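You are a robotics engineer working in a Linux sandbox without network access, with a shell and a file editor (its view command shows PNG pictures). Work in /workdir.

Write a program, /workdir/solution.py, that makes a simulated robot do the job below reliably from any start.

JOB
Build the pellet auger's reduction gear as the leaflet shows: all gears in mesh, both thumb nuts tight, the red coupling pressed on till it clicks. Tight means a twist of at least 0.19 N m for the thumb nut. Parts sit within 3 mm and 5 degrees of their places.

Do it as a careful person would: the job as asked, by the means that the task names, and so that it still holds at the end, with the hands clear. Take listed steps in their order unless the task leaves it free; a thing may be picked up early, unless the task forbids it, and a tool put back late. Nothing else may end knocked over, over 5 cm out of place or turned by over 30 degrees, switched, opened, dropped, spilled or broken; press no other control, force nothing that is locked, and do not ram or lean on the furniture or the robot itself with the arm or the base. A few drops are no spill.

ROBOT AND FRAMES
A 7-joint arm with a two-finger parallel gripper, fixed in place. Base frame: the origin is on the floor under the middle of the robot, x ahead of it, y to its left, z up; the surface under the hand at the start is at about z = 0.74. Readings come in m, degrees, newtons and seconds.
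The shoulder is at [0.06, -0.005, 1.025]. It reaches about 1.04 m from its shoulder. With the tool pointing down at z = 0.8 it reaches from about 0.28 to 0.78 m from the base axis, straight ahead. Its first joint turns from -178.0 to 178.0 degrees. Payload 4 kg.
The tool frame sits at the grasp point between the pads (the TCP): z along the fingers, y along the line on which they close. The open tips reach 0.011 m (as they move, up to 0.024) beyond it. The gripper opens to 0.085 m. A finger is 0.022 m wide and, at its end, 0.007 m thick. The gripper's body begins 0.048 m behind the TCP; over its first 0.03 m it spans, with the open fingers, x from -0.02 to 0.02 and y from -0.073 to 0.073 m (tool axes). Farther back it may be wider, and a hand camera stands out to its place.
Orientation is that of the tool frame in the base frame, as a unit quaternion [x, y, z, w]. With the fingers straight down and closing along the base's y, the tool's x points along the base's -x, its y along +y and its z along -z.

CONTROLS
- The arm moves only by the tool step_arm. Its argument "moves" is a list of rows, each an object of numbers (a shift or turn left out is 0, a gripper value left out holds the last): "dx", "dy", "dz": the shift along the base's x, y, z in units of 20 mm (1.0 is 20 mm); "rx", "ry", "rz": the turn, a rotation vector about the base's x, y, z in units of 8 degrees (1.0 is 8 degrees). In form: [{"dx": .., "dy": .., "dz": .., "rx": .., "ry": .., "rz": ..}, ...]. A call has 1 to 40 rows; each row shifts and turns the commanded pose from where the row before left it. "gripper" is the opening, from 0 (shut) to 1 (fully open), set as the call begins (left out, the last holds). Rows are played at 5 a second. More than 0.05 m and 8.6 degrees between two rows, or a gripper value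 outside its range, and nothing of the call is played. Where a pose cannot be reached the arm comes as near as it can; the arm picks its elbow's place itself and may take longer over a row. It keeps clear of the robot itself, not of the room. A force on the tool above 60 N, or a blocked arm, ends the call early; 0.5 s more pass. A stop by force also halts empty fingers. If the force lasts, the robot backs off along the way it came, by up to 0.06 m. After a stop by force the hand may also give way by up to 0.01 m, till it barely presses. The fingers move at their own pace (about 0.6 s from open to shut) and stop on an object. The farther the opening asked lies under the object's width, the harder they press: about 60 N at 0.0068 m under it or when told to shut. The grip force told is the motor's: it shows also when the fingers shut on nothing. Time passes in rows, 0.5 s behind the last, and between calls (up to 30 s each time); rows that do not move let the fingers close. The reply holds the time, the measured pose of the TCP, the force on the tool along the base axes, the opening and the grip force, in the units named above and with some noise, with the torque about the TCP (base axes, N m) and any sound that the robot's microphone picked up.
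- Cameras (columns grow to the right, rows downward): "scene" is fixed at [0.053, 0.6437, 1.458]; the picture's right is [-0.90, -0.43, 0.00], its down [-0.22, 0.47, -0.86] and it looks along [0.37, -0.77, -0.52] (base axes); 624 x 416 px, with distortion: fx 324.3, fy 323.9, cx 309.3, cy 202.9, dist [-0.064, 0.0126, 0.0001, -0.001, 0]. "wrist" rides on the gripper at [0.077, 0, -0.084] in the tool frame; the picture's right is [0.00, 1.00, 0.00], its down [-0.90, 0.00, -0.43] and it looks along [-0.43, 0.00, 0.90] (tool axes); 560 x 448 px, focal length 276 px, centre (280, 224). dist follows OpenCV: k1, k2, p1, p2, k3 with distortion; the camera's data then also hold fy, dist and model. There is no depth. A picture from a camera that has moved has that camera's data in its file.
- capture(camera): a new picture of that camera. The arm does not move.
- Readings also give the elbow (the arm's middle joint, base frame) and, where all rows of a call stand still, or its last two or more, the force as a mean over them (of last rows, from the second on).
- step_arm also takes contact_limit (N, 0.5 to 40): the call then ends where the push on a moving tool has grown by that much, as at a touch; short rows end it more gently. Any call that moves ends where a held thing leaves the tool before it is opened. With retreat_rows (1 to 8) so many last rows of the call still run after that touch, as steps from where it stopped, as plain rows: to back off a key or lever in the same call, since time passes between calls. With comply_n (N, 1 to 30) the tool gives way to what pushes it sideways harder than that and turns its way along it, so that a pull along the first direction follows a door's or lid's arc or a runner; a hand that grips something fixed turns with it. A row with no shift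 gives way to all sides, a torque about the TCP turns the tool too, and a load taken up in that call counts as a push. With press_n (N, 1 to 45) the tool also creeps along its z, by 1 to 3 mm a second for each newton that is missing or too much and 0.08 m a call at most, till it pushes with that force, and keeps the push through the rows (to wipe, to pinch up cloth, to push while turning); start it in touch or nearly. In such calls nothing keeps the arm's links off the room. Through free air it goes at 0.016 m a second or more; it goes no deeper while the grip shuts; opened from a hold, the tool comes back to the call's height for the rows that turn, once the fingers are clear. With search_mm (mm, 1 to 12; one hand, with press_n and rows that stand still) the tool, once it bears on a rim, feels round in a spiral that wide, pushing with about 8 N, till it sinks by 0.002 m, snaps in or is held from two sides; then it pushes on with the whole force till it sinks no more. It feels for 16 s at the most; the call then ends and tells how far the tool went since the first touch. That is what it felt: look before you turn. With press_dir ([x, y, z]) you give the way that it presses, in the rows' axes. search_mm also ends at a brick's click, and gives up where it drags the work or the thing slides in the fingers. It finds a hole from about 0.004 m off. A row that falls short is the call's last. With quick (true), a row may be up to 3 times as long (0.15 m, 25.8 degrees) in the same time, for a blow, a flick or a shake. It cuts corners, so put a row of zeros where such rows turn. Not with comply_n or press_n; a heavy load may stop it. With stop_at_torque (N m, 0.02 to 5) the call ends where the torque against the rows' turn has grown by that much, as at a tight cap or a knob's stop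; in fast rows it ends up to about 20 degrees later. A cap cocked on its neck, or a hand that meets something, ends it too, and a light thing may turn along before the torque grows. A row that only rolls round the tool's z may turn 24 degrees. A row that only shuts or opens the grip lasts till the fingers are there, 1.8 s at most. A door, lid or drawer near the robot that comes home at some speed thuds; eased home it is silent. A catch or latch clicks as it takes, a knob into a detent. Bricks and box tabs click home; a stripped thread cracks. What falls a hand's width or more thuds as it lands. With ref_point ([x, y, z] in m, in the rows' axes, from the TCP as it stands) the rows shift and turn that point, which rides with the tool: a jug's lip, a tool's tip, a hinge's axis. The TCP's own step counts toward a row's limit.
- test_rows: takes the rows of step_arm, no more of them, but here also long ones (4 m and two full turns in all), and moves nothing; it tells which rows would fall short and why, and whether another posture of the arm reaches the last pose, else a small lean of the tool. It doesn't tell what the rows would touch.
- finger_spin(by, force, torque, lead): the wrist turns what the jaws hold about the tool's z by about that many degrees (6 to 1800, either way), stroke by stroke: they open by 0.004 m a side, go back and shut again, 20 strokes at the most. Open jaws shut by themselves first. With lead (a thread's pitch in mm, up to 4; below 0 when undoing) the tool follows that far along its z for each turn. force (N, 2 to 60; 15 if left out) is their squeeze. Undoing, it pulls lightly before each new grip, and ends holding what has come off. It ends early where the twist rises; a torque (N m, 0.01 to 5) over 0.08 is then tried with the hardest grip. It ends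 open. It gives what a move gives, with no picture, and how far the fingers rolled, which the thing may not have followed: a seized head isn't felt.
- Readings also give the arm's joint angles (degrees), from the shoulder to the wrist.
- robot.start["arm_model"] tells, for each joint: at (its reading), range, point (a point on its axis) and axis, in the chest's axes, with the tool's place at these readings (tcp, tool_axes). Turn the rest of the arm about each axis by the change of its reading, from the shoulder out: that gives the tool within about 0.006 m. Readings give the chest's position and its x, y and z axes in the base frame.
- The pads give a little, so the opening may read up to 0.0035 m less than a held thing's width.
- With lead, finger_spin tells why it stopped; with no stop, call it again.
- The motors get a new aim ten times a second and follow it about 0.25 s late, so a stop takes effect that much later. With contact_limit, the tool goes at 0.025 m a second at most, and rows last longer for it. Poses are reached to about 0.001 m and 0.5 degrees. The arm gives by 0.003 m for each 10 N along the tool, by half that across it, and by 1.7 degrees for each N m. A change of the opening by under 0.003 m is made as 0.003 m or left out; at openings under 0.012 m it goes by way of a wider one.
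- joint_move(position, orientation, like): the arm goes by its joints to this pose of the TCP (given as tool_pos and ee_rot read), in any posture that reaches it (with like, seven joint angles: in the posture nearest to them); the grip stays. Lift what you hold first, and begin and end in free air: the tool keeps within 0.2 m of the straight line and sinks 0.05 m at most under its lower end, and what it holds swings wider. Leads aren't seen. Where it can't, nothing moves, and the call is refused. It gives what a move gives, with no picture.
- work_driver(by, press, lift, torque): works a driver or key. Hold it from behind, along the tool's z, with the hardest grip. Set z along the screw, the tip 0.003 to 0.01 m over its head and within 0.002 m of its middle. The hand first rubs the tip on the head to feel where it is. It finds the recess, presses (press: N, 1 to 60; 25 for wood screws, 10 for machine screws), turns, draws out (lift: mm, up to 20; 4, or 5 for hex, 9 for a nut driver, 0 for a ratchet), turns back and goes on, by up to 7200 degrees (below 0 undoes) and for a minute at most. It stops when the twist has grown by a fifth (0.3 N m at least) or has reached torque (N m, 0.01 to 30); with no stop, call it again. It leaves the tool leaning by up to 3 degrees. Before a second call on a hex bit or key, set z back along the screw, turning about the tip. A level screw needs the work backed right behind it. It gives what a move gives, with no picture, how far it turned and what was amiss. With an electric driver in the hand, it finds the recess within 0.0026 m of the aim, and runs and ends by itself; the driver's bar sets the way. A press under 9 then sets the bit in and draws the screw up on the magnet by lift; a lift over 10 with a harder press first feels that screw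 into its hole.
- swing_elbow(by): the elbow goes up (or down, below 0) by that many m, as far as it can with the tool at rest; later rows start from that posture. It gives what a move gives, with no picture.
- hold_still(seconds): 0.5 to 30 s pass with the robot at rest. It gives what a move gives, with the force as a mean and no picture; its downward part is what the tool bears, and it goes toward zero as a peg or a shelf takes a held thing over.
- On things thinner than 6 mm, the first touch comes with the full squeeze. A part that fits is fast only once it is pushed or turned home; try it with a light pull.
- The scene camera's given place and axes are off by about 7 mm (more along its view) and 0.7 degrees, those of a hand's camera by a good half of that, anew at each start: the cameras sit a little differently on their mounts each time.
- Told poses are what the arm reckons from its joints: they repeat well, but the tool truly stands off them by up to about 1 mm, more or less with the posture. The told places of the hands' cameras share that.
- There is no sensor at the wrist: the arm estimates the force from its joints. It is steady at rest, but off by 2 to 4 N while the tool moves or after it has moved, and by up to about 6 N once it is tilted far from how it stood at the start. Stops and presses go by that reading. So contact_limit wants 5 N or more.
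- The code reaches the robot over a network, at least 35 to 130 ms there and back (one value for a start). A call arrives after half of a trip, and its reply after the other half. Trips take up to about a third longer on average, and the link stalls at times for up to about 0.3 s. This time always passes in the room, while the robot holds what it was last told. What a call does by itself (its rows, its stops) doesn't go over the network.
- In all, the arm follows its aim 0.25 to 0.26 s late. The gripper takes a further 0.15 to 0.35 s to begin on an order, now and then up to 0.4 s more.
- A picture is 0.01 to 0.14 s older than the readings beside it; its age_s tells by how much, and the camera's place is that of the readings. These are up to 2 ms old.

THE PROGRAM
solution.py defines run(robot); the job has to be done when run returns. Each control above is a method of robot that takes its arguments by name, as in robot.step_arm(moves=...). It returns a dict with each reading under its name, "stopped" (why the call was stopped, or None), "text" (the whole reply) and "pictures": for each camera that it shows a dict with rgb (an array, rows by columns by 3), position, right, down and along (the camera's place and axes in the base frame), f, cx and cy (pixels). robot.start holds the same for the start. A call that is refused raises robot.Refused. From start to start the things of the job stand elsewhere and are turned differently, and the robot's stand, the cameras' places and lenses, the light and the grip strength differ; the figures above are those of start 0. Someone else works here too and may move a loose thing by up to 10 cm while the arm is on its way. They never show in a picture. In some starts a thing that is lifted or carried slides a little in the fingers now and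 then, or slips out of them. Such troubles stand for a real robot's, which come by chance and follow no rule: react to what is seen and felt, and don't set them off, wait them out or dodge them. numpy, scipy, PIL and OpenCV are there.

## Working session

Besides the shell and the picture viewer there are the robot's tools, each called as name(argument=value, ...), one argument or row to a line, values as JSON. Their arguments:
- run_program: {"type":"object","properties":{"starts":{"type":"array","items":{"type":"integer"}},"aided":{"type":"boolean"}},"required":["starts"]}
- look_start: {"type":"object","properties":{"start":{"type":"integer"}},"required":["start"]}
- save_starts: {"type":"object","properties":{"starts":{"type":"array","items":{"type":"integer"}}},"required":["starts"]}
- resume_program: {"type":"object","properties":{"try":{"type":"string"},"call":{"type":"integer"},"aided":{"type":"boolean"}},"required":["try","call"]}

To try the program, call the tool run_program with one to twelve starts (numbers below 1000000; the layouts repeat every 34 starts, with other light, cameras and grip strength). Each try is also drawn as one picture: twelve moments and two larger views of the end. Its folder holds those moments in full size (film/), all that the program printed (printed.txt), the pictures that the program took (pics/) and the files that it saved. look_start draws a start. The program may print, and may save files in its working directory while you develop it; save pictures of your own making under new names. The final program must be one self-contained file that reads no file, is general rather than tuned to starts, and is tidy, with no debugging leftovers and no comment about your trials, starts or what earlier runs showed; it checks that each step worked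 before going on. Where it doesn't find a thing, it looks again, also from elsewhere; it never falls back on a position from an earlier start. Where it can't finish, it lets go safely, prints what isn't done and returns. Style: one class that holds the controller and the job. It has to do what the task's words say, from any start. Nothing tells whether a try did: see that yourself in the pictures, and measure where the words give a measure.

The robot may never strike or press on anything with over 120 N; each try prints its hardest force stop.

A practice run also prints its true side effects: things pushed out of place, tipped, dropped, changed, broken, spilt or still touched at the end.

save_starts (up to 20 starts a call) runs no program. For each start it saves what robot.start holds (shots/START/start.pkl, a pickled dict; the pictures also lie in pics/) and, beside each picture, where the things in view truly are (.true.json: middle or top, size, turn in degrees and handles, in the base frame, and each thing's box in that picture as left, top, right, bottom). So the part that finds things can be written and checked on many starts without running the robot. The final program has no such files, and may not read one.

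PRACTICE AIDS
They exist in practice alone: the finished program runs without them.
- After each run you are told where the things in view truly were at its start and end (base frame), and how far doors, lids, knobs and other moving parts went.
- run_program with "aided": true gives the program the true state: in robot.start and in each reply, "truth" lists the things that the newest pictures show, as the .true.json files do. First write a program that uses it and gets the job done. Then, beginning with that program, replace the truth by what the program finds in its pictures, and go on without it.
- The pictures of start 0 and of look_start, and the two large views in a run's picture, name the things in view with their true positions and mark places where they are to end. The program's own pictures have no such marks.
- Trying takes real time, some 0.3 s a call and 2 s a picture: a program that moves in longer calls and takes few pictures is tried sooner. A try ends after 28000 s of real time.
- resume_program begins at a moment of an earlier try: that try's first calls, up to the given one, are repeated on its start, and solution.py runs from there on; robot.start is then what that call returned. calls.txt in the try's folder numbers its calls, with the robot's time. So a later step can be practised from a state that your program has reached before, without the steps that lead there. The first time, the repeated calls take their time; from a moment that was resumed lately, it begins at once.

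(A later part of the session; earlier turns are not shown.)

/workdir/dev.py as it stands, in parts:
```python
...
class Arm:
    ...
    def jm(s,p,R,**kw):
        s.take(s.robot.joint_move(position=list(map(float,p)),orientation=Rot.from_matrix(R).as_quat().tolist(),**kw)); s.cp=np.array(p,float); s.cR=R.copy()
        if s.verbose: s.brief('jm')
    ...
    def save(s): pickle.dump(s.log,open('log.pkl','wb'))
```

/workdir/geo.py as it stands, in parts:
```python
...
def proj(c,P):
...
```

run_program(
  starts=[2],
  aided=true,
)

```text
start 2: the program ran to its end; ended at 189 s after 121 calls; force stops 0; side effects: none; picture: runs/006_start2/film.png
truly, at the start (base frame, m): gear base middle [0.535, 0.096, 0.779], turned -92.0 degrees; sealed bearing middle [0.421, 0.025, 0.752], turned 124.0 degrees; sealed bearing middle [0.457, 0.268, 0.756], turned 50.0 degrees; axle pin middle [0.52, 0.287, 0.78], turned -90.0 degrees; double gear middle [0.451, 0.531, 0.753], turned -28.0 degrees; short spacer middle [0.627, 0.188, 0.746], turned -19.0 degrees; long spacer middle [0.407, 0.255, 0.772], turned -123.0 degrees; sealed bearing middle [0.373, 0.137, 0.754], turned 131.0 degrees; sealed bearing middle [0.348, -0.095, 0.744], turned 168.0 degrees; axle pin middle [0.509, -0.193, 0.78], turned -89.0 degrees; double gear middle [0.649, 0.035, 0.753], turned -42.0 degrees; short spacer middle [0.597, -0.106, 0.746], turned -64.0 degrees; long spacer middle [0.522, -0.395, 0.76], turned -9.0 degrees; brass gear wheel middle [0.336, 0.414, 0.778], turned 143.0 degrees; motor pinion middle [0.489, -0.422, 0.753], turned -177.0 degrees; bearing plate middle [0.395, 0.07, 0.745], turned -90.0 degrees
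truly, at the end (base frame, m): gear base middle [0.535, 0.096, 0.779], turned -92.0 degrees; sealed bearing middle [0.421, 0.025, 0.752], turned 124.0 degrees; sealed bearing middle [0.457, 0.268, 0.756], turned 50.0 degrees; axle pin middle [0.52, 0.287, 0.78], turned -90.0 degrees; double gear middle [0.451, 0.531, 0.753], turned -28.0 degrees; short spacer middle [0.627, 0.188, 0.746], turned -19.0 degrees; long spacer middle [0.407, 0.255, 0.772], turned -123.0 degrees; sealed bearing middle [0.373, 0.137, 0.754], turned 131.0 degrees; sealed bearing middle [0.348, -0.095, 0.744], turned 168.0 degrees; axle pin middle [0.509, -0.193, 0.78], turned -89.0 degrees; double gear middle [0.649, 0.035, 0.753], turned -42.0 degrees; short spacer middle [0.597, -0.106, 0.746], turned -64.0 degrees; long spacer middle [0.522, -0.395, 0.76], turned -9.0 degrees; brass gear wheel middle [0.336, 0.414, 0.778], turned 143.0 degrees; motor pinion middle [0.489, -0.422, 0.753], turned -177.0 degrees; bearing plate middle [0.395, 0.07, 0.745], turned -90.0 degrees
F [-0.5, -0.2, 2.1] T [-0.17, 0.07, 0.29] w 0.0851 0.0 q7 -31.5 
go t 145.3 p [0.6307, 0.1904, 0.846] e [ 0.7  0.4 -4. ] [0.2 0.1 0.2] F [0.6, -1.1, 0.9] T [-0.04, 0.11, 0.24] w 0.0851 0.1 q7 -111.2 
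go t 150.6 p [0.6308, 0.1904, 0.8459] e [ 0.8  0.4 -4.1] [-0.  -0.2  0.1] F [0.9, -1.9, 0.9] T [0.21, 0.22, 0.23] w 0.0851 0.0 q7 47.8 
[ -1.2  57.7 -45.4  66.   39.6  71.   47.8] 108.5146894454956
go t 151.6 p [0.6313, 0.1909, 0.8966] e [ 1.3  0.9 -3.4] [ 0.1 -0.2  0. ] F [0.8, -1.7, -1.2] T [0.16, 0.11, 0.16] w 0.0851 0.1 q7 49.1 
go t 154.5 p [0.6399, 0.0311, 0.8967] e [-0.1  1.1 -3.3] [ 0.1 -0.1 -0.1] F [0.8, -0.3, -0.3] T [-0.04, 0.34, 0.05] w 0.0851 0.1 q7 -17.6 
go t 157.5 p [0.6412, 0.0313, 0.8462] e [ 1.2  1.3 -3.8] [ 0.3 -0.2 -0.2] F [0.6, -0.1, 0.1] T [-0.18, 0.03, 0.32] w 0.0851 0.1 q7 -96.8 
go t 162.7 p [0.6404, 0.0306, 0.8463] e [ 0.4  0.6 -3.7] [-0.  -0.2  0.2] F [0.1, -0.4, 0.7] T [-0.05, 0.09, 0.09] w 0.0851 0.1 q7 59.8 
[-19.5  56.6 -49.1  71.6  42.4  69.6  59.8] 117.37193465232849
go t 163.7 p [0.64, 0.0313, 0.897] e [ 0.   1.3 -3. ] [ 0.2 -0.3  0. ] F [0.4, -0.3, -0.9] T [-0.03, 0.11, 0.11] w 0.0851 0.1 q7 61.8 
go t 166.7 p [0.4999, -0.1885, 0.8958] e [-0.1  1.5 -4.2] [ 0.2 -0.2  0.1] F [-0.6, 0.7, 0.1] T [-0.08, 0.07, 0.07] w 0.0851 0.0 q7 5.2 
go t 169.7 p [0.4998, -0.1887, 0.8451] e [-0.2  1.3 -4.9] [0.  0.  0.3] F [0.6, -0.5, 0.0] T [-0.13, 0.13, 0.26] w 0.0851 0.0 q7 -71.3 
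go t 172.7 p [0.5, -0.189, 0.8454] e [ 0.   1.  -4.6] [ 0.2 -0.1  0.5] F [0.4, 0.4, 1.2] T [-0.09, 0.14, 0.12] w 0.0851 0.2 q7 1.8 
go t 175.8 p [0.4999, -0.1887, 0.8449] e [-0.1  1.3 -5.1] [-0.1 -0.2  0.5] F [0.7, -1.2, -0.4] T [0.17, 0.15, 0.13] w 0.0851 0.0 q7 76.8 
[-54.6  48.3 -53.7  95.4  44.3  59.6  76.8] 127.0290949344635
go t 176.8 p [0.4999, -0.1884, 0.8958] e [-0.1  1.6 -4.2] [-0.1 -0.2  0.3] F [1.6, -2.3, -1.2] T [0.26, 0.21, 0.07] w 0.0851 0.0 q7 79.3 
go t 179.7 p [0.4907, -0.4083, 0.896] e [ 0.7  1.7 -4. ] [ 0.2 -0.2 -0.1] F [1.2, -0.3, 0.8] T [0.09, 0.19, 0.09] w 0.0851 0.1 q7 27.4 
go t 182.7 p [0.4906, -0.4079, 0.8451] e [ 0.6  2.1 -4.9] [0.3 0.  0.2] F [0.7, -0.1, 0.9] T [-0.03, 0.13, 0.13] w 0.0851 0.2 q7 -52.8 
go t 185.7 p [0.4904, -0.408, 0.8452] e [ 0.4  2.  -4.8] [-0.1  0.2  0.5] F [0.2, 0.1, 0.2] T [-0.1, -0.05, 0.16] w 0.0851 0.0 q7 25.2 
go t 188.8 p [0.4903, -0.4076, 0.8451] e [ 0.3  2.4 -4.9] [ 0.2 -0.2  0.3] F [0.7, -0.9, -0.1] T [0.09, 0.15, 0.11] w 0.0851 0.1 q7 106.2 
[-66.1  59.1 -52.   68.4  45.1  72.3 106.2] 135.68891739845276
```

```bash
cd /workdir; head -50 runs/006_start2/printed.txt | cut -c1-200; cat > mos.py <<'E'
import sys,pickle,numpy as np,cv2
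def mosaic(ims,cols,out,scale=1):
    h=max(i.shape[0] for i in ims);w=max(i.shape[1] for i in ims)
    rows=(len(ims)+cols-1)//cols
    M=np.zeros((rows*h,cols*w,3),np.uint8)
    for k,im in enumerate(ims): M[k//cols*h:k//cols*h+im.shape[0],k%cols*w:k%cols*w+im.shape[1]]=im
    if scale!=1: M=cv2.resize(M,None,fx=scale,fy=scale,interpolation=cv2.INTER_CUBIC)
    cv2.imwrite(out,M[...,::-1])
def load(run):
    import glob
    return pickle.load(open(glob.glob(f'/workdir/runs/{int(run):03d}_*/log.pkl')[0],'rb'))
if __name__=='__main__':
    L=load(sys.argv[1]); idx=eval(sys.argv[2]); cols=int(sys.argv[3]); sc=float(sys.argv[4]) if len(sys.argv)>4 else 1
    ims=[]
    for i in idx:
        p=L[i]['pictures']; im=(p.get('wrist') or p['scene'])['rgb'].copy()
        if len(sys.argv)>5: x0,y0,x1,y1=eval(sys.argv[5]); im=im[y0:y1,x0:x1].copy()
        cv2.putText(im,f"{i} {L[i].get('tag','')}",(2,12),0,.4,(0,255,255),1); ims.append(im)
    mosaic(ims,cols,'/workdir/tmp/a.png',sc)
E
python3 mos.py 6 "[1,3,5,6,8,13,15,19,22]" 3 1
```

```text
jm t 7.9 p [0.5004, 0.1001, 1.0003] e [0.4 0.1 0.3] [ 0.   0.  -0.1] F [0.0, -0.8, 0.9] T [0.0, -0.02, 0.18] w 0.0851 0.2 q7 -9.9 
[18.1 21.7  7.9 88.1 -3.  70.5 -9.9]
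go t 8.9 p [0.5, 0.0998, 0.95] e [ 0.  -0.2  0. ] [ 0.   0.1 -0.2] F [-1.0, -1.2, 0.3] T [0.06, -0.04, 0.18] w 0.0851 0.1 q7 -9.5 
grip t 9.6 p [0.4999, 0.1, 0.9503] e [-0.1  0.   0.3] [ 0.   0.  -0.1] F [-1.0, -1.1, 0.2] T [0.07, -0.03, 0.16] w 0.0851 0.0 q7 -9.5 mean force: [-0.89, -1.2, 0.17]
grip t 10.8 p [0.4999, 0.1001, 0.9504] e [-0.1  0.1  0.4] [ 0.   0.  -0.1] F [-1.0, -1.2, 0.2] T [0.08, -0.03, 0.16] w 0.0605 0.2 q7 -9.5 mean force: [-0.89, -1.21, 0.16]
grip t 12.1 p [0.4999, 0.1001, 0.9504] e [-0.1  0.1  0.4] [ 0.   0.  -0.1] F [-0.8, -1.2, 0.3] T [0.07, -0.02, 0.16] w 0.0403 0.1 q7 -9.5 mean force: [-0.87, -1.19, 0.2]
grip t 13.3 p [0.4999, 0.1001, 0.9504] e [-0.1  0.1  0.4] [ 0.   0.  -0.1] F [-1.0, -1.0, 0.2] T [0.05, -0.02, 0.18] w 0.0203 0.0 q7 -9.5 mean force: [-0.89, -1.18, 0.24]
grip t 14.5 p [0.4999, 0.1, 0.9504] e [-0.1  0.   0.4] [ 0.   0.  -0.1] F [-0.9, -1.1, 0.1] T [0.05, -0.02, 0.16] w 0.0 41.0 q7 -9.5 mean force: [-0.91, -1.21, 0.21]
grip t 16.1 p [0.4999, 0.1, 0.9504] e [-0.1  0.   0.4] [ 0.   0.  -0.1] F [-0.8, -1.3, 0.2] T [0.09, -0.02, 0.17] w 0.0851 0.0 q7 -9.5 mean force: [-0.93, -1.21, 0.19]
go t 17.1 p [0.5352, 0.096, 0.9003] e [0.2 0.  0.3] [ 0.   0.1 -0.1] F [0.5, -0.2, 0.3] T [-0.06, 0.22, 0.04] w 0.0851 0.0 q7 -7.5 
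[15.9 31.9  7.1 91.5 -4.5 57.  -7.5]
go t 18.9 p [0.5349, 0.0966, 0.9] e [-0.1  0.6  0. ] [-0.2 -0.1  0.3] F [0.7, -0.4, 0.4] T [0.08, 0.19, 0.12] w 0.0851 0.0 q7 31.1 
[ 8.4 32.  -4.8 91.4  3.3 56.7 31.1]
go t 20.8 p [0.5352, 0.0959, 0.9004] e [ 0.2 -0.1  0.4] [-0.1 -0.1  0.3] F [-0.2, -1.9, 2.4] T [0.28, 0.02, 0.21] w 0.0851 0.1 q7 69.6 
[  0.6  33.1 -16.7  91.1  10.9  57.3  69.6]
go t 22.7 p [0.5351, 0.0959, 0.8997] e [ 0.1 -0.1 -0.3] [ 0.  -0.3 -0. ] F [0.2, 0.0, 1.0] T [-0.02, 0.08, 0.09] w 0.0851 0.0 q7 108.2 
[ -5.9  34.8 -27.4  91.1  18.1  58.2 108.2]
go t 26.7 p [0.5352, 0.0964, 0.9] e [0.2 0.4 0. ] [ 0.  -0.1  0. ] F [-1.3, -2.1, -0.4] T [0.21, -0.14, 0.19] w 0.0851 0.0 q7 -7.6 
go t 30.6 p [0.5348, 0.0963, 0.9] e [-0.2  0.3  0. ] [-0.1 -0.1  0. ] F [0.1, 0.1, 2.2] T [-0.13, -0.01, 0.21] w 0.0851 0.0 q7 -122.7 
[  37.9   36.2   42.6   92.9  -27.    61.4 -122.7]
go t 32.5 p [0.5356, 0.0952, 0.9007] e [ 0.6 -0.8  0.7] [ 0.  -0.2  0.2] F [2.2, -0.9, 0.0] T [-0.01, 0.38, 0.16] w 0.0851 0.0 q7 -84.3 
[ 30.7  33.7  30.5  92.4 -19.1  59.  -84.3]
go t 34.3 p [0.5348, 0.0962, 0.8997] e [-0.2  0.2 -0.3] [-0.1  0.   0.1] F [0.1, -0.5, 1.0] T [0.09, 0.02, 0.07] w 0.0851 0.0 q7 -46.2 
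[ 23.3  32.4  18.5  92.  -11.5  57.6 -46.2]
go t 36.1 p [0.5347, 0.0963, 0.9001] e [-0.3  0.3  0.1] [-0.3  0.   0. ] F [-0.1, -1.0, 1.4] T [0.03, 0.11, 0.24] w 0.0851 0.0 q7 -8.0 
go t 37.1 p [0.5348, 0.0963, 0.9001] e [-0.2  0.3  0.1] [-0.3  0.  -0.1] F [-0.3, -1.0, 1.3] T [0.04, 0.08, 0.26] w 0.0851 0.1 q7 -8.1 mean force: [-0.18, -0.98, 1.27]
go t 38.0 p [0.5349, 0.1503, 0.9006] e [-0.1  0.3  0.6] [-0.3  0.   0. ] F [0.8, -1.0, 0.5] T [0.02, -0.03, 0.23] w 0.0851 0.1 q7 -14.3 
go t 41.0 p [0.5352, 0.1504, 0.8493] e [ 0.2  0.4 -0.7] [ 0.   0.  -0.2] F [0.3, 0.0, 0.0] T [-0.2, 0.12, 0.13] w 0.0851 0.0 q7 -88.0 
go t 44.0 p [0.5346, 0.1498, 0.85] e [-0.4 -0.2  0. ] [0.  0.2 0.1] F [-0.2, -0.4, 0.4] T [-0.05, 0.01, 0.17] w 0.0851 0.0 q7 -13.9 
go t 47.0 p [0.535, 0.1496, 0.8491] e [ 0.  -0.4 -0.9] [-0.  -0.3  0. ] F [1.3, -1.3, 0.4] T [0.08, 0.31, 0.05] w 0.0851 0.1 q7 59.5 
[  5.4  39.1 -19.3  91.9  15.6  51.4  59.5] 34.51447510719299
go t 48.1 p [0.5348, 0.1493, 0.9] e [-0.2 -0.7  0. ] [-0.  -0.3 -0.2] F [-0.1, 0.7, 0.1] T [-0.19, 0.0, 0.14] w 0.0851 0.1 q7 60.8 
go t 51.0 p [0.5346, 0.0399, 0.8997] e [-0.4 -0.1 -0.3] [0.3 0.  0.1] F [0.8, 0.1, 0.6] T [-0.14, 0.39, 0.1] w 0.0851 0.1 q7 -2.9 
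go t 54.0 p [0.5355, 0.0394, 0.8489] e [ 0.5 -0.6 -1.1] [0.2 0.  0.2] F [-0.3, 0.9, 1.1] T [-0.21, 0.01, 0.23] w 0.0851 0.1 q7 -76.5 
go t 57.0 p [0.535, 0.0397, 0.8493] e [ 0.  -0.3 -0.7] [-0.1 -0.1  0.5] F [0.2, -1.4, 1.0] T [0.1, 0.1, 0.07] w 0.0851 0.1 q7 -3.0 
go t 60.1 p [0.5351, 0.0396, 0.8493] e [ 0.1 -0.4 -0.7] [-0.  -0.2  0.4] F [-0.2, 0.9, 1.7] T [-0.3, 0.09, 0.12] w 0.0851 0.0 q7 70.2 
[-10.   37.6 -22.7  96.2  18.   49.8  70.2] 43.789621114730835
go t 61.3 p [0.5349, 0.0392, 0.8998] e [-0.1 -0.8 -0.2] [-0.  -0.2  0.2] F [-0.4, 0.0, 0.2] T [-0.1, 0.04, 0.03] w 0.0851 0.1 q7 71.9 
go t 64.2 p [0.3999, 0.1203, 0.899] e [-0.1  0.3 -1. ] [ 0.  -0.5 -0.1] F [-0.1, -0.5, 1.0] T [0.21, -0.03, 0.22] w 0.0851 0.1 q7 -21.7 
go t 67.2 p [0.401, 0.1195, 0.8487] e [ 1.  -0.5 -1.3] [ 0.1 -0.2 -0.1] F [1.5, -1.8, 1.8] T [0.15, 0.26, 0.33] w 0.0851 0.1 q7 -97.0 
go t 70.2 p [0.4007, 0.12, 0.8489] e [ 0.7  0.  -1.1] [-0.1 -0.1  0.2] F [1.3, 0.6, 0.2] T [-0.15, 0.3, 0.1] w 0.0851 0.1 q7 -23.9 
go t 73.2 p [0.4009, 0.1197, 0.8492] e [ 0.9 -0.3 -0.8] [-0.2 -0.2 -0.2] F [-0.5, -1.5, -0.1] T [0.17, -0.09, 0.07] w 0.0851 0.1 q7 48.1 
[ -3.8  27.7 -31.1 118.1  22.3  39.7  48.1] 53.408830404281616
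go t 74.2 p [0.4004, 0.1202, 0.8985] e [ 0.4  0.2 -1.5] [-0.  -0.3 -0.2] F [0.6, -1.5, -0.3] T [0.14, 0.22, -0.1] w 0.0851 0.0 q7 52.8 
go t 77.2 p [0.4006, 0.02, 0.8988] e [ 0.6  0.  -1.2] [0.1 0.  0. ] F [0.3, 0.4, -0.4] T [-0.21, 0.21, 0.09] w 0.0851 0.1 q7 -7.8 
go t 80.2 p [0.4002, 0.0202, 0.8485] e [ 0.2  0.2 -1.5] [ 0.  -0.2 -0.2] F [1.1, -0.8, -0.3] T [0.07, 0.18, 0.13] w 0.0851 0.0 q7 -87.2 
go t 83.2 p [0.4008, 0.0198, 0.8486] e [ 0.8 -0.2 -1.4] [-0.1 -0.1  0.2] F [0.1, -0.3, 0.3] T [-0.19, 0.14, 0.01] w 0.0851 0.0 q7 -13.0 
go t 86.2 p [0.4007, 0.0202, 0.8489] e [ 0.7  0.2 -1.1] [-0.  -0.3  0.2] F [1.7, -0.9, 0.0] T [0.01, 0.21, 0.11] w 0.0851 0.1 q7 57.9 
[-26.5  28.  -39.8 121.5  28.3  39.5  57.9] 62.48872399330139
go t 87.2 p [0.4005, 0.0204, 0.8986] e [ 0.5  0.4 -1.4] [-0.  -0.3 -0.1] F [2.1, -0.8, -0.8] T [0.01, 0.35, 0.02] w 0.0851 0.0 q7 64.0 
```

View /workdir/tmp/a.png

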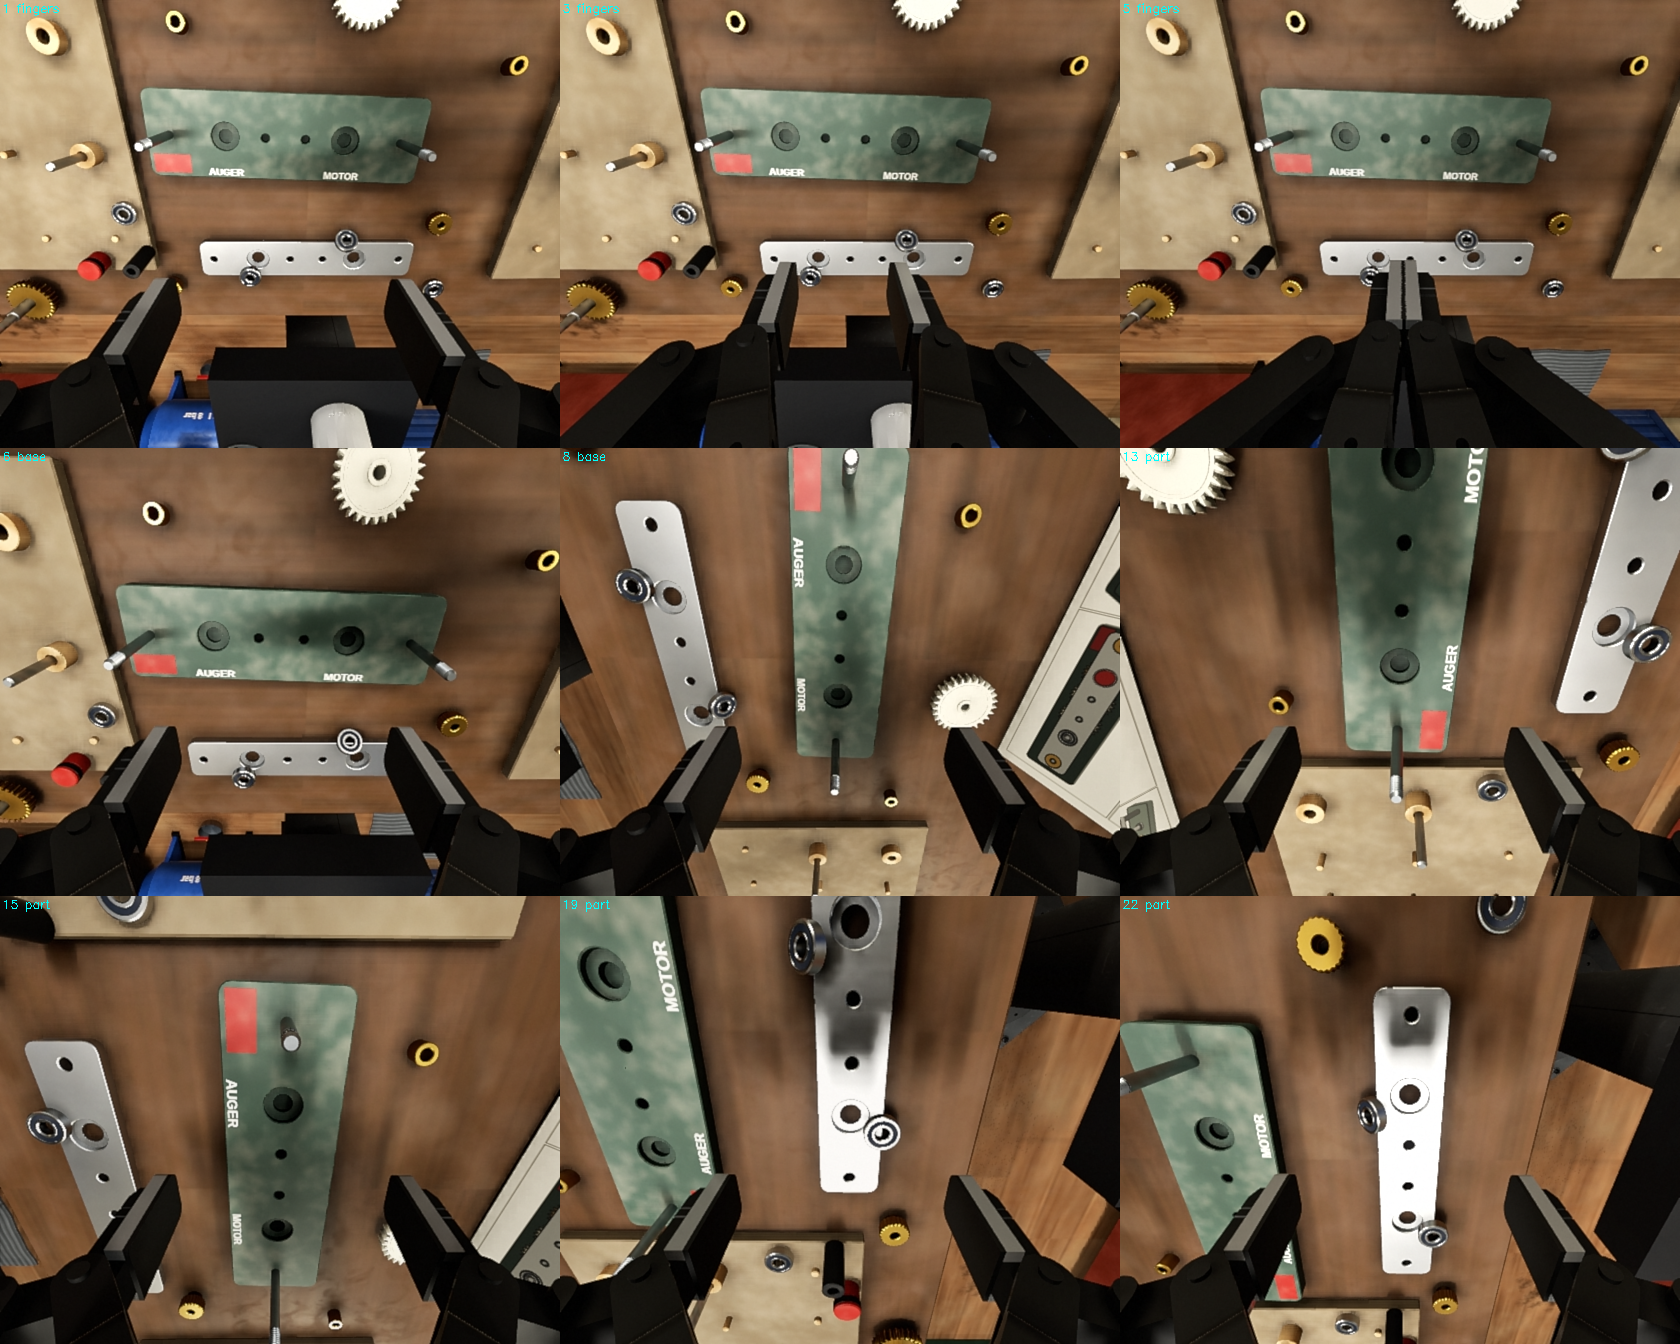

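```bash
cd /workdir; cat > crops.py <<'E'
from mos import *; from geo import *
def crop(c,P,half,size=200):
    u=proj(c,P); d=(np.array(P)-c['position'])@c['along']
    if d<.03: return None
    h=half*c['f']/d
    H,W=c['rgb'].shape[:2]
    if not(h*.5<u[0]<W-h*.5 and h*.5<u[1]<H-h*.5): return None
    s=size/(2*h); M=np.array([[s,0,size/2-s*u[0]],[0,s,size/2-s*u[1]]])
    return cv2.warpAffine(c['rgb'],M,(size,size),flags=cv2.INTER_CUBIC),np.linalg.norm(np.array(P)-c['position']),u
if __name__=='__main__':
    L=load(6); ims=[]
    things=[('brg',[.457,.268,.756],.022),('brgT',[.421,.025,.752],.022),('pin',[.52,.287,.78],.045),('dg',[.649,.035,.753],.04),('ss',[.627,.188,.746],.016),('ls',[.407,.255,.772],.03),('wh',[.336,.414,.778],.055),('pinion',[.489,-.422,.753],.045),('nut',[.444,-.075,.748],.022),('cpl',[.385,.29,.764],.025)]
    for n,P,h in things:
        cs=[]
        for i,r in enumerate(L):
            c=r['pictures']['wrist']; x=crop(c,P,h,230)
            if x and x[2][1]<290: cs.append((x[1],i,x[0]))
        cs.sort(key=lambda a:a[0]); cs=cs[:4]
        for d,i,im in cs: cv2.putText(im,f'{n} {i} {d:.2f}',(2,12),0,.45,(0,255,255),1); ims.append(im)
        ims+=[np.zeros((230,230,3),np.uint8)]*(4-len(cs))
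    mosaic(ims,8,'tmp/a.png')
E
python3 crops.py; python3 -c "
from mos import *
L=load(6)
S={}
for r in L:
    for t in r.get('truth',[]): S[(t['name'],tuple(t['centre']))]=t
for k,t in S.items():
    if k[0] in ('drive coupling','thumb nut','parts board','leaflet') or 'oil' in k[0]: print(t)
print(set(k[0] for k in S))
"
```

```text
{'double gear', 'motor pinion', 'sealed bearing', 'brass gear wheel', 'gear base', 'bearing plate', 'long spacer', 'axle pin', 'short spacer'}
```

View /workdir/tmp/a.png

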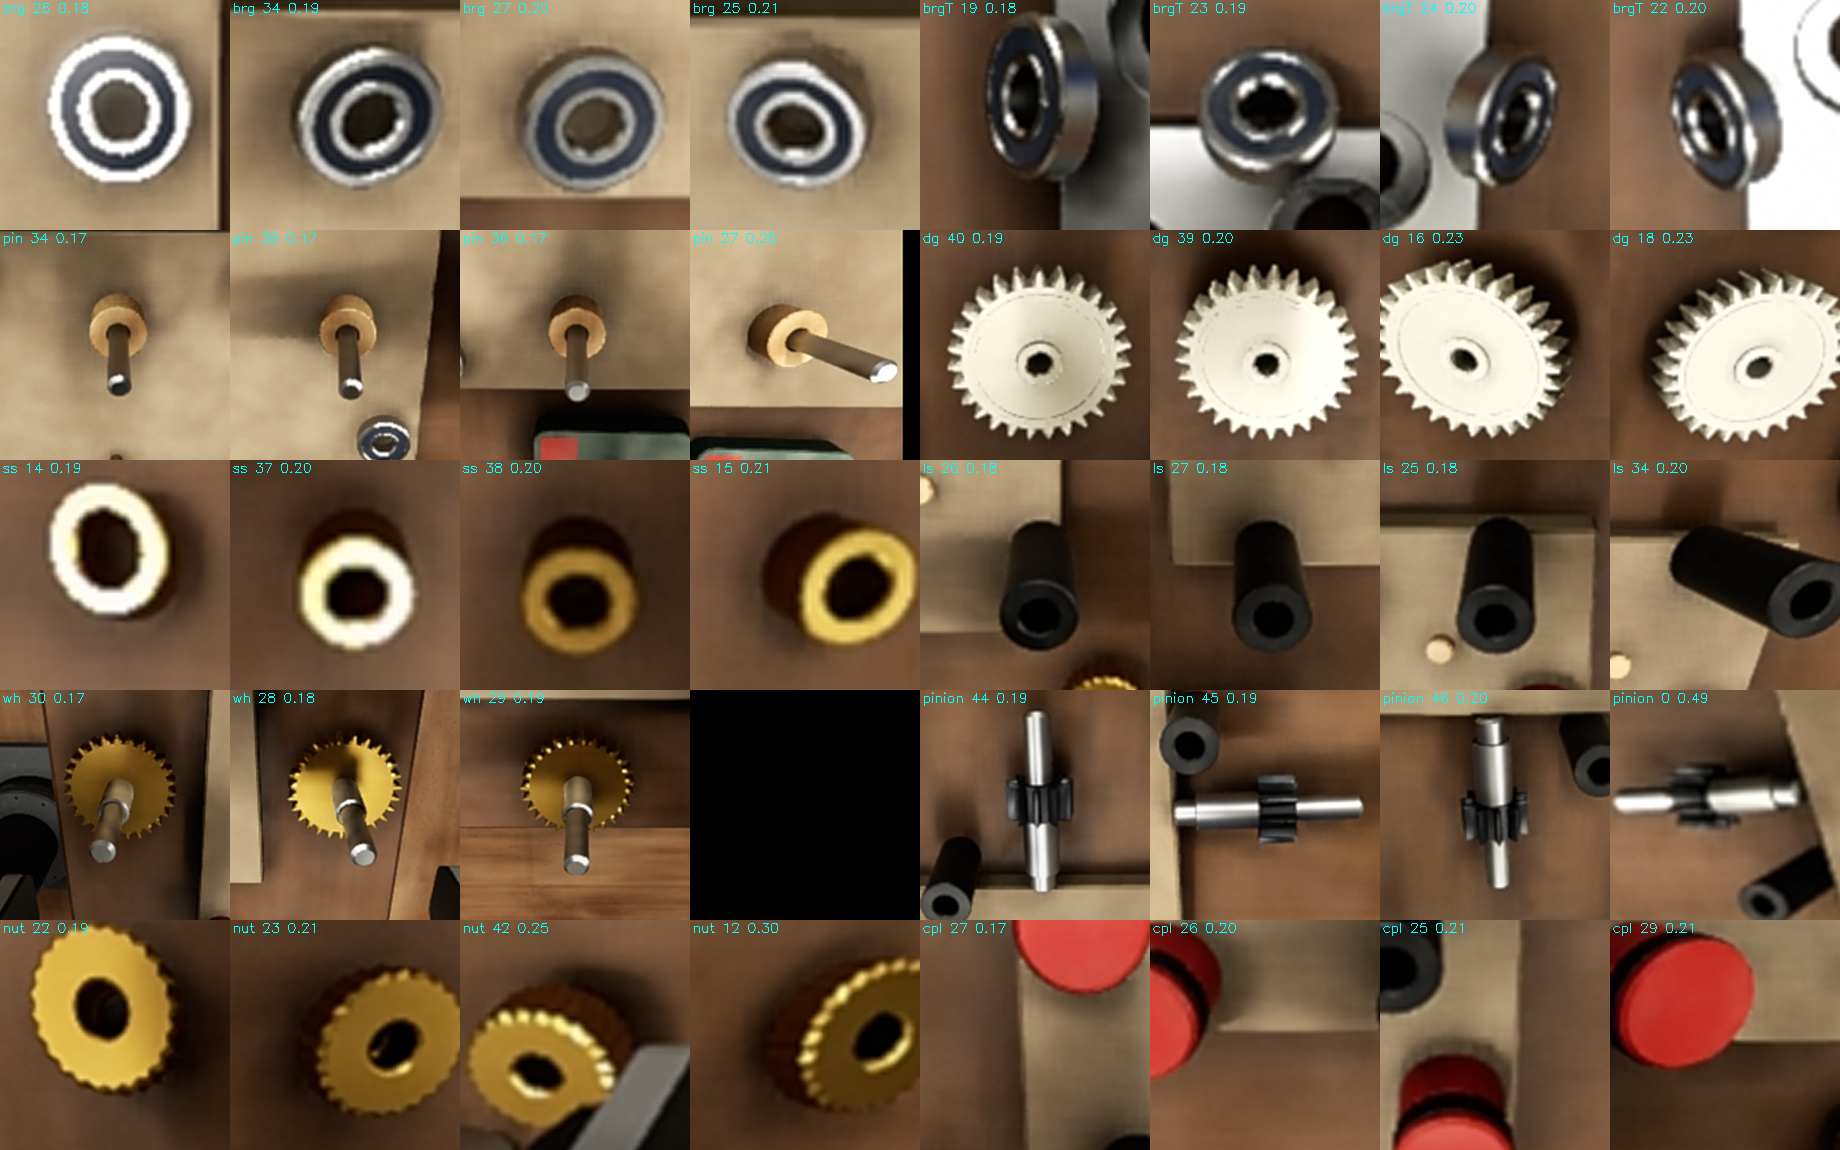

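```bash
cd /workdir; python3 -c "
from mos import *
ims=[]
for i in range(4,34):
    d=pickle.load(open(f'shots/{i}/start.pkl','rb')); im=cv2.resize(d['pictures']['scene']['rgb'],None,fx=.6,fy=.6,interpolation=cv2.INTER_AREA); cv2.putText(im,str(i),(2,16),0,.6,(0,255,255),2); ims.append(im)
mosaic(ims,5,'tmp/a.png')
from scipy.spatial.transform import Rotation as Rot
np.set_printoptions(precision=4,suppress=True)
L=load(6)
for r in L[:14]:
    c=r['pictures']['wrist'];R=Rot.from_quat(r['ee_rot']).as_matrix()
    print(R.T@(c['position']-r['tool_pos']),R.T@c['along'],R.T@c['right'],c['age_s'])
"
```

```text
[ 0.0769  0.0003 -0.0851] [-0.4299 -0.      0.9029] [0.0001 1.     0.0001] 0.046
[ 0.0769 -0.0004 -0.085 ] [-0.431   0.0005  0.9024] [-0.0013  1.     -0.0011] 0.048
[ 0.0769 -0.0003 -0.085 ] [-0.431   0.0005  0.9024] [-0.0014  1.     -0.0011] 0.043
[ 0.0769 -0.0003 -0.085 ] [-0.431   0.0004  0.9024] [-0.0014  1.     -0.001 ] 0.028
[ 0.0769 -0.0003 -0.085 ] [-0.431   0.0004  0.9024] [-0.0014  1.     -0.001 ] 0.026
[ 0.0769 -0.0004 -0.085 ] [-0.431   0.0004  0.9024] [-0.0014  1.     -0.0011] 0.045
[ 0.0769 -0.0004 -0.085 ] [-0.4306  0.0007  0.9025] [-0.0012  1.     -0.0013] 0.022
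[ 0.0771 -0.0003 -0.0848] [-0.4316 -0.      0.9022] [-0.0011  1.     -0.0005] 0.026
[ 0.0772 -0.0002 -0.085 ] [-0.4311 -0.0008  0.9023] [-0.0015  1.      0.0002] 0.02
[ 0.0775  0.0003 -0.0849] [-0.4305 -0.0011  0.9025] [-0.0008  1.      0.001 ] 0.048
[ 0.0768  0.0002 -0.0851] [-0.4303 -0.0015  0.9027] [-0.0005  1.      0.0015] 0.052
[ 0.076   0.0004 -0.0851] [-0.4292  0.0003  0.9032] [-0.0011  1.     -0.0009] 0.026
[ 0.0764 -0.     -0.0848] [-0.4307  0.0002  0.9026] [-0.0014  1.     -0.0009] 0.044
[ 0.0767  0.0005 -0.085 ] [-0.4301 -0.0004  0.9028] [-0.0014  1.     -0.0002] 0.045
```

View /workdir/tmp/a.png

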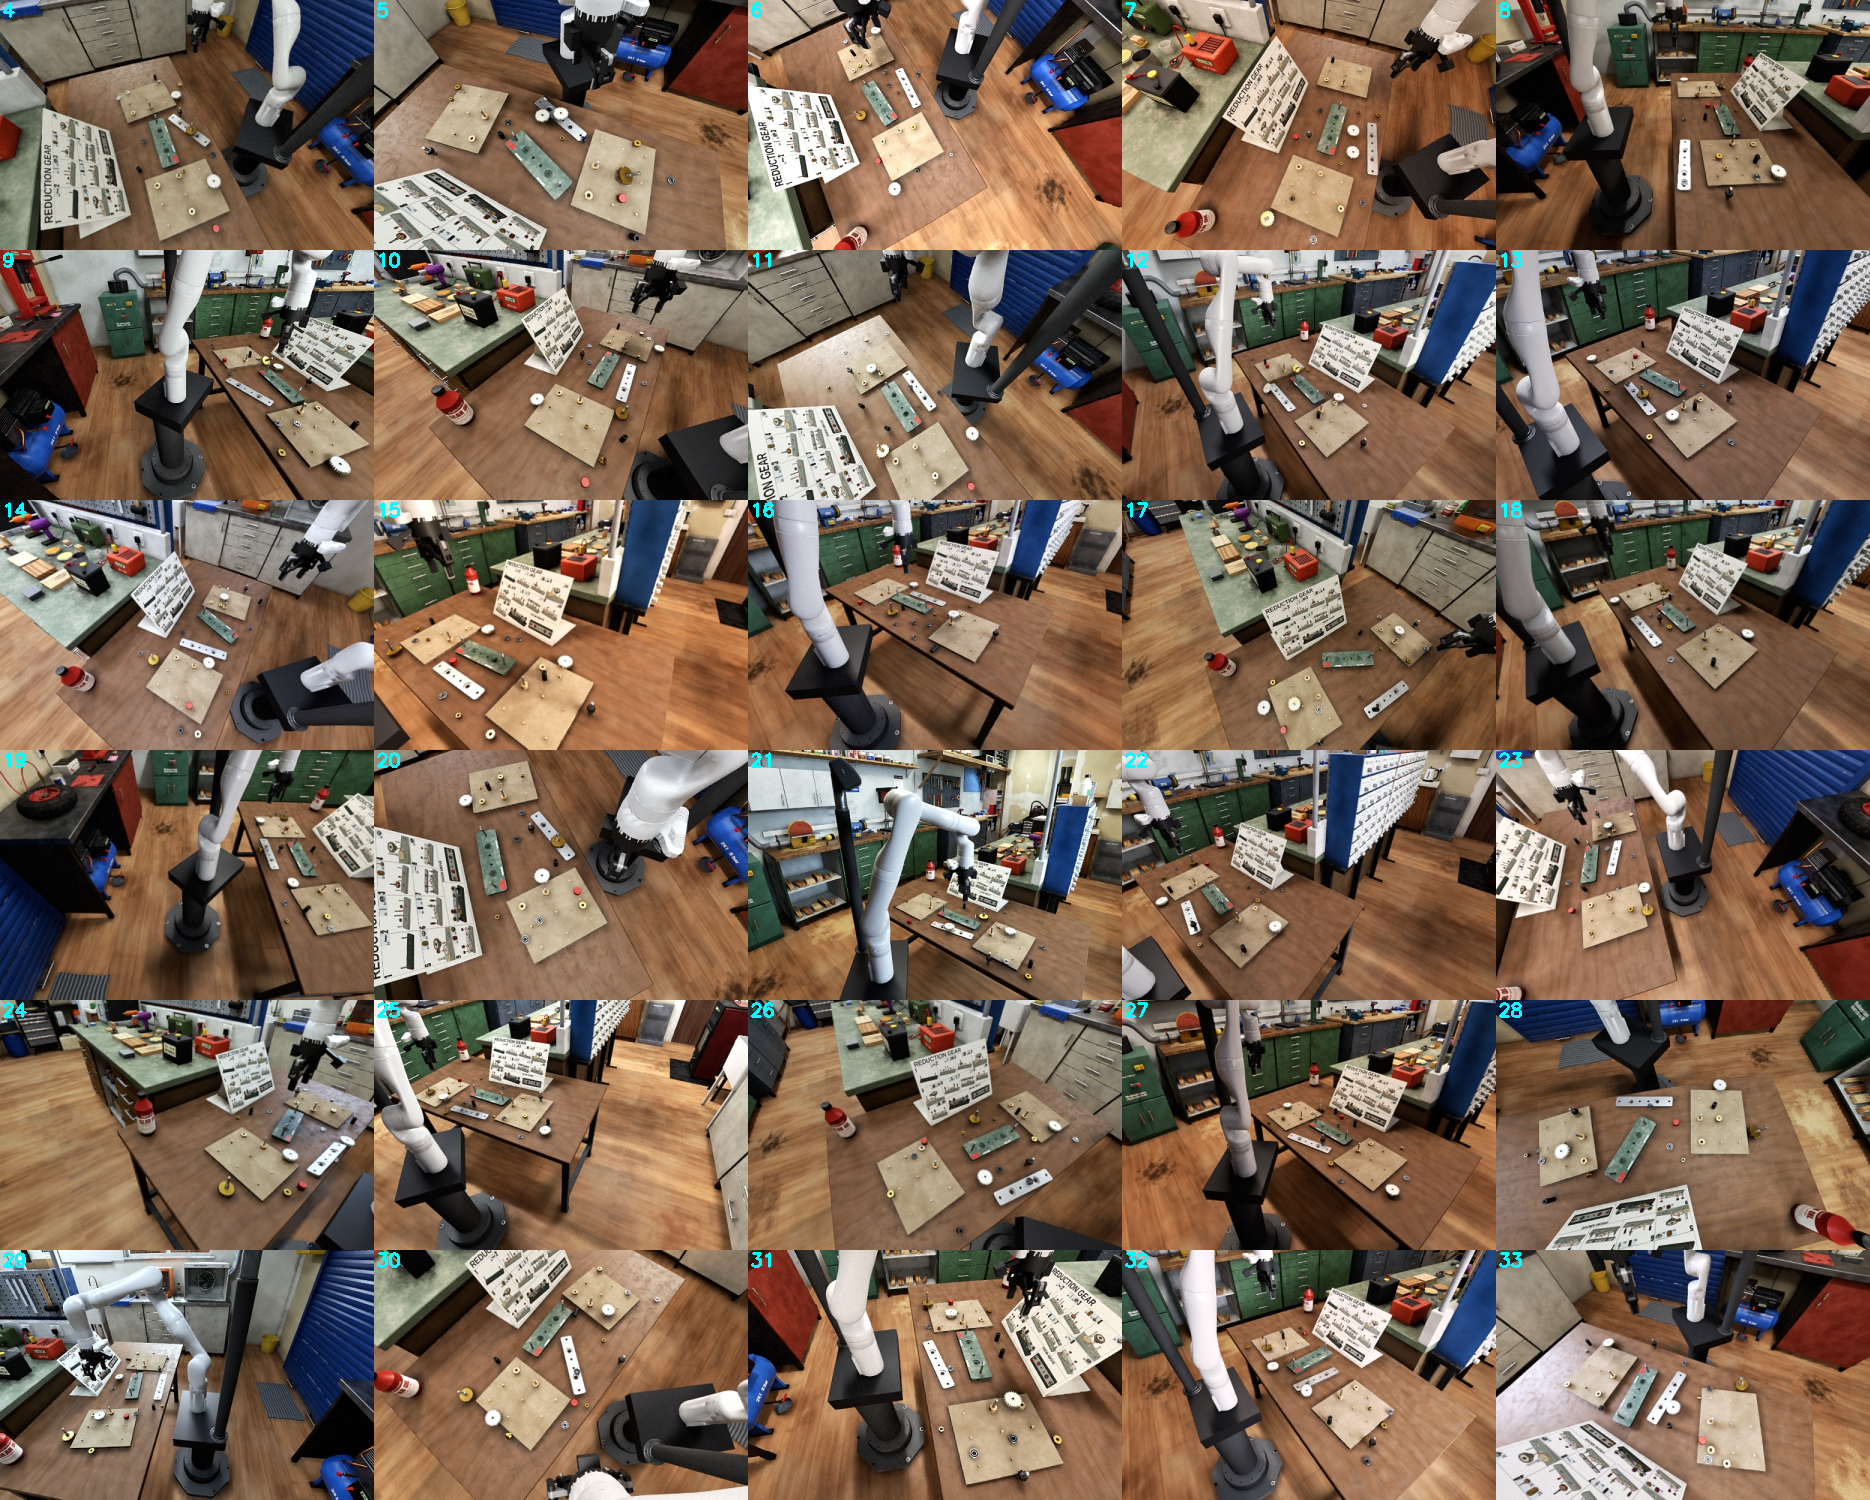

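```bash
cd /workdir
cat > ba.py <<'E'
from mos import *; from geo import *
from scipy.spatial.transform import Rotation as Rot
from scipy.optimize import least_squares
np.set_printoptions(precision=4,suppress=True,linewidth=160)
CAMP=np.array([0.077,0,-0.085]); CAMR=np.array([[0,1,0],[-0.9026,0,-0.4305],[-0.4305,0,0.9026]]).T
def pose(c):
    R=np.stack([c['right'],c['down'],c['along']],1); u,_,v=np.linalg.svd(R); return np.array(c['position']),u@v
def calib(cams,verbose=True):
    sift=cv2.SIFT_create(3000,contrastThreshold=0.015)
    m=np.zeros((448,560),np.uint8); m[:272]=255; m[:400,190:370]=255
    F=[sift.detectAndCompute(cv2.cvtColor(c['rgb'],cv2.COLOR_RGB2GRAY),m) for c in cams]
    P=[pose(c) for c in cams]; bf=cv2.BFMatcher(); rows=[]
    for i in range(len(cams)):
        for j in range(i):
            if not .03<np.linalg.norm(P[i][0]-P[j][0])<.25: continue
            for a,b in bf.knnMatch(F[i][1],F[j][1],k=2):
                if a.distance<.75*b.distance: rows.append((i,j,*F[i][0][a.queryIdx].pt,*F[j][0][a.trainIdx].pt))
    M=np.array(rows); I,J=M[:,0].astype(int),M[:,1].astype(int)
    Pp=np.array([p[0] for p in P]);PR=np.array([p[1] for p in P])
    def res(x,full=False):
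        dR=Rot.from_rotvec(x[3:6]).as_matrix(); f=276.5+x[6]*1000; cx=280+x[7]*1000; cy=224+x[8]*1000
        pos=Pp+PR@x[:3]; R=PR@dR
        def rays(k,uv):
            d=np.c_[(uv[:,0]-cx)/f,(uv[:,1]-cy)/f,np.ones(len(uv))]; d=np.einsum('nij,nj->ni',R[k],d); return d/np.linalg.norm(d,axis=1)[:,None]
        a=rays(I,M[:,2:4]);b=rays(J,M[:,4:6]);t=pos[J]-pos[I]
        n=np.cross(a,b);nn=np.linalg.norm(n,axis=1)+1e-9
        s=np.einsum('ni,ni->n',np.cross(t,b),n)/nn**2
        e=np.einsum('ni,ni->n',t,n)/np.sqrt(np.linalg.norm(np.cross(t,a),axis=1)**2+np.linalg.norm(np.cross(t,b),axis=1)**2)*f
        return (e,pos[I]+s[:,None]*a) if full else e
    e,X=res(np.zeros(9),True); ok=(abs(e)<8)&(X[:,2]>.72)&(X[:,2]<.9); M=M[ok];I=I[ok];J=J[ok]
    for free in ([0,1,2,3,4,5],[0,1,2,3,4,5,6,7,8]):
        def g(y):
            x=np.zeros(9);x[free]=y;return np.r_[res(x),y/.004*.3]
        y=least_squares(g,np.zeros(len(free)),loss='soft_l1',f_scale=1.,x_scale=.001).x
        s=least_squares(g,y,loss='cauchy',f_scale=.4,x_scale=.001); x=np.zeros(9);x[free]=s.x
        e,X=res(x,True)
        if verbose: print(len(e),'x mm',x[:3]*1e3,'deg',np.degrees(x[3:6]),x[6:]*1000,'med',np.median(abs(e)),'tool',CAMR@x[:3]*1e3, 'sd',np.sqrt(np.diag(np.linalg.inv(s.jac.T@s.jac)))*.4*1e3)
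        if len(free)==6: out=x.copy(); h,b=np.histogram(X[abs(e)<.5,2],np.arange(.73,.765,.001)); print(list(zip(np.round(b,3).tolist(),h.tolist())))
    return out
def fix(c,x):
    p,R=pose(c); c=dict(c); c['position']=p+R@x[:3]; R=R@Rot.from_rotvec(x[3:6]).as_matrix(); c['right'],c['down'],c['along']=R.T; return c
if __name__=='__main__':
    L=load(6); cams=[r['pictures']['wrist'] for r in L]
    x=calib([cams[1]]+cams[6:]); np.save('tmp/x6.npy',x)
    calib([cams[1]]+cams[6:13])
E
time python3 ba.py
```

```text
5666 x mm [-1.2293 -1.5209  6.081 ] deg [-0.1879  0.0788 -0.3267] [0. 0. 0.] med 0.27955488233337833 tool [-1.2451 -1.2293  6.1434] sd [0.052  2.0865 4.3717 0.2845 0.2192 0.1236]
[(0.73, 3), (0.731, 2), (0.732, 2), (0.733, 0), (0.734, 3), (0.735, 9), (0.736, 5), (0.737, 9), (0.738, 8), (0.739, 9), (0.74, 16), (0.741, 14), (0.742, 16), (0.743, 19), (0.744, 24), (0.745, 27), (0.746, 32), (0.747, 23), (0.748, 30), (0.749, 78), (0.75, 46), (0.751, 42), (0.752, 70), (0.753, 61), (0.754, 115), (0.755, 527), (0.756, 1543), (0.757, 632), (0.758, 104), (0.759, 38), (0.76, 35), (0.761, 13), (0.762, 20), (0.763, 15), (0.764, 24)]
5666 x mm [-1.4135 -3.0031  9.1863] deg [-0.1127  0.0392 -0.3281] [-0.1041 -0.4603 -0.4785] med 0.26789954655359494 tool [-1.2441 -1.4135  9.5844] sd [0.0602 2.1596 4.5381 0.617  0.2629 0.1238 0.2482 0.0869 0.1981]
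1230 x mm [-1.1151  0.1445  3.2053] deg [-0.1564  0.0395 -0.1864] [0. 0. 0.] med 0.24697213811955332 tool [-1.5103 -1.1151  2.8309] sd [0.2846 2.9617 6.1098 1.0124 1.3923 2.0747]
[(0.73, 0), (0.731, 1), (0.732, 0), (0.733, 0), (0.734, 0), (0.735, 1), (0.736, 0), (0.737, 1), (0.738, 1), (0.739, 3), (0.74, 2), (0.741, 4), (0.742, 0), (0.743, 4), (0.744, 3), (0.745, 6), (0.746, 4), (0.747, 11), (0.748, 10), (0.749, 9), (0.75, 3), (0.751, 7), (0.752, 9), (0.753, 12), (0.754, 7), (0.755, 17), (0.756, 12), (0.757, 22), (0.758, 58), (0.759, 229), (0.76, 261), (0.761, 68), (0.762, 22), (0.763, 5), (0.764, 7)]
1230 x mm [-1.5007 -0.2653  4.813 ] deg [-0.0453  0.0107 -0.2208] [-0.9265 -0.6273 -0.6572] med 0.24905718837472107 tool [-1.8326 -1.5007  4.4585] sd [0.3448 3.7714 7.9874 1.7895 1.4125 2.228  0.9985 0.3311 0.5881]
real	0m3.173s
user	0m4.533s
sys	0m0.349s
```

```bash
cd /workdir; cat > rect.py <<'E'
from ba import *
def rectify(c,org,ex,ey,w,h,res):
    u,v=np.meshgrid((np.arange(int(w/res))+.5)*res-w/2,h/2-(np.arange(int(h/res))+.5)*res)
    P=np.array(org)+u[...,None]*ex+v[...,None]*ey
    q=proj(c,P).astype(np.float32)
    return cv2.remap(c['rgb'],q[...,0],q[...,1],cv2.INTER_CUBIC)
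def grid(im,w,h,res,step=.01):
    im=im.copy()
    for x in np.arange(-int(w/2/step)*step,w/2,step):
        X=int(round((x+w/2)/res-.5)); cv2.line(im,(X,0),(X,6),(0,255,255),1); cv2.putText(im,'%d'%round(x*1e3),(X-10,18),0,.3,(0,255,255),1)
    return im
if __name__=='__main__':
    L=load(6); x=np.load('tmp/x6.npy')
    x[:3]=CAMR.T@np.array([-.00125,-.00123,0.0])
    C=[fix(r['pictures']['wrist'],x) for r in L]
    a=np.radians(-92); ex=np.array([np.cos(a),np.sin(a),0]); ey=np.array([-ex[1],ex[0],0])
    ims=[]
    for i in (8,13,15,18):
        ims.append(grid(rectify(C[i],[.535,.096,.7622],ex,ey,.3,.1,.0002),.3,.1,.0002))
    mosaic(ims[:3],1,'tmp/a.png')
    # triangulate holders etc: board height check through plane sweep
    def sweep(P,half,ids,zs):
        out=[]
        for z in zs:
            R=[cv2.cvtColor(rectify(C[i],[P[0],P[1],z],ex,ey,half*2,half*2,.0004),cv2.COLOR_RGB2GRAY).astype(np.float32) for i in ids]
            R=[cv2.GaussianBlur(r,(0,0),1)-cv2.GaussianBlur(r,(0,0),5) for r in R]; R=[r/np.linalg.norm(r) for r in R]
            out.append(np.linalg.norm(sum(R))/len(R))
        return zs[int(np.argmax(out))],max(out)
    zs=np.arange(.73,.77,.0002)
    print('base',sweep([.535,.096],.03,[6,8,11,13,15,16,18],zs))
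    print('plate',sweep([.395,.07],.025,[19,21,22,24],zs))
    print('board',sweep([.50,.33],.02,[34,36,25],zs))
    print('table',sweep([.47,.07],.02,[6,8,11,13,15,19,21,22],zs))
E
python3 rect.py
```

```text
base (np.float64(0.7619999999999965), np.float32(0.94115794))
plate (np.float64(0.7557999999999971), np.float32(0.9334059))
board (np.float64(0.7575999999999969), np.float32(0.6250962))
table (np.float64(0.7473999999999981), np.float32(0.6086517))
```

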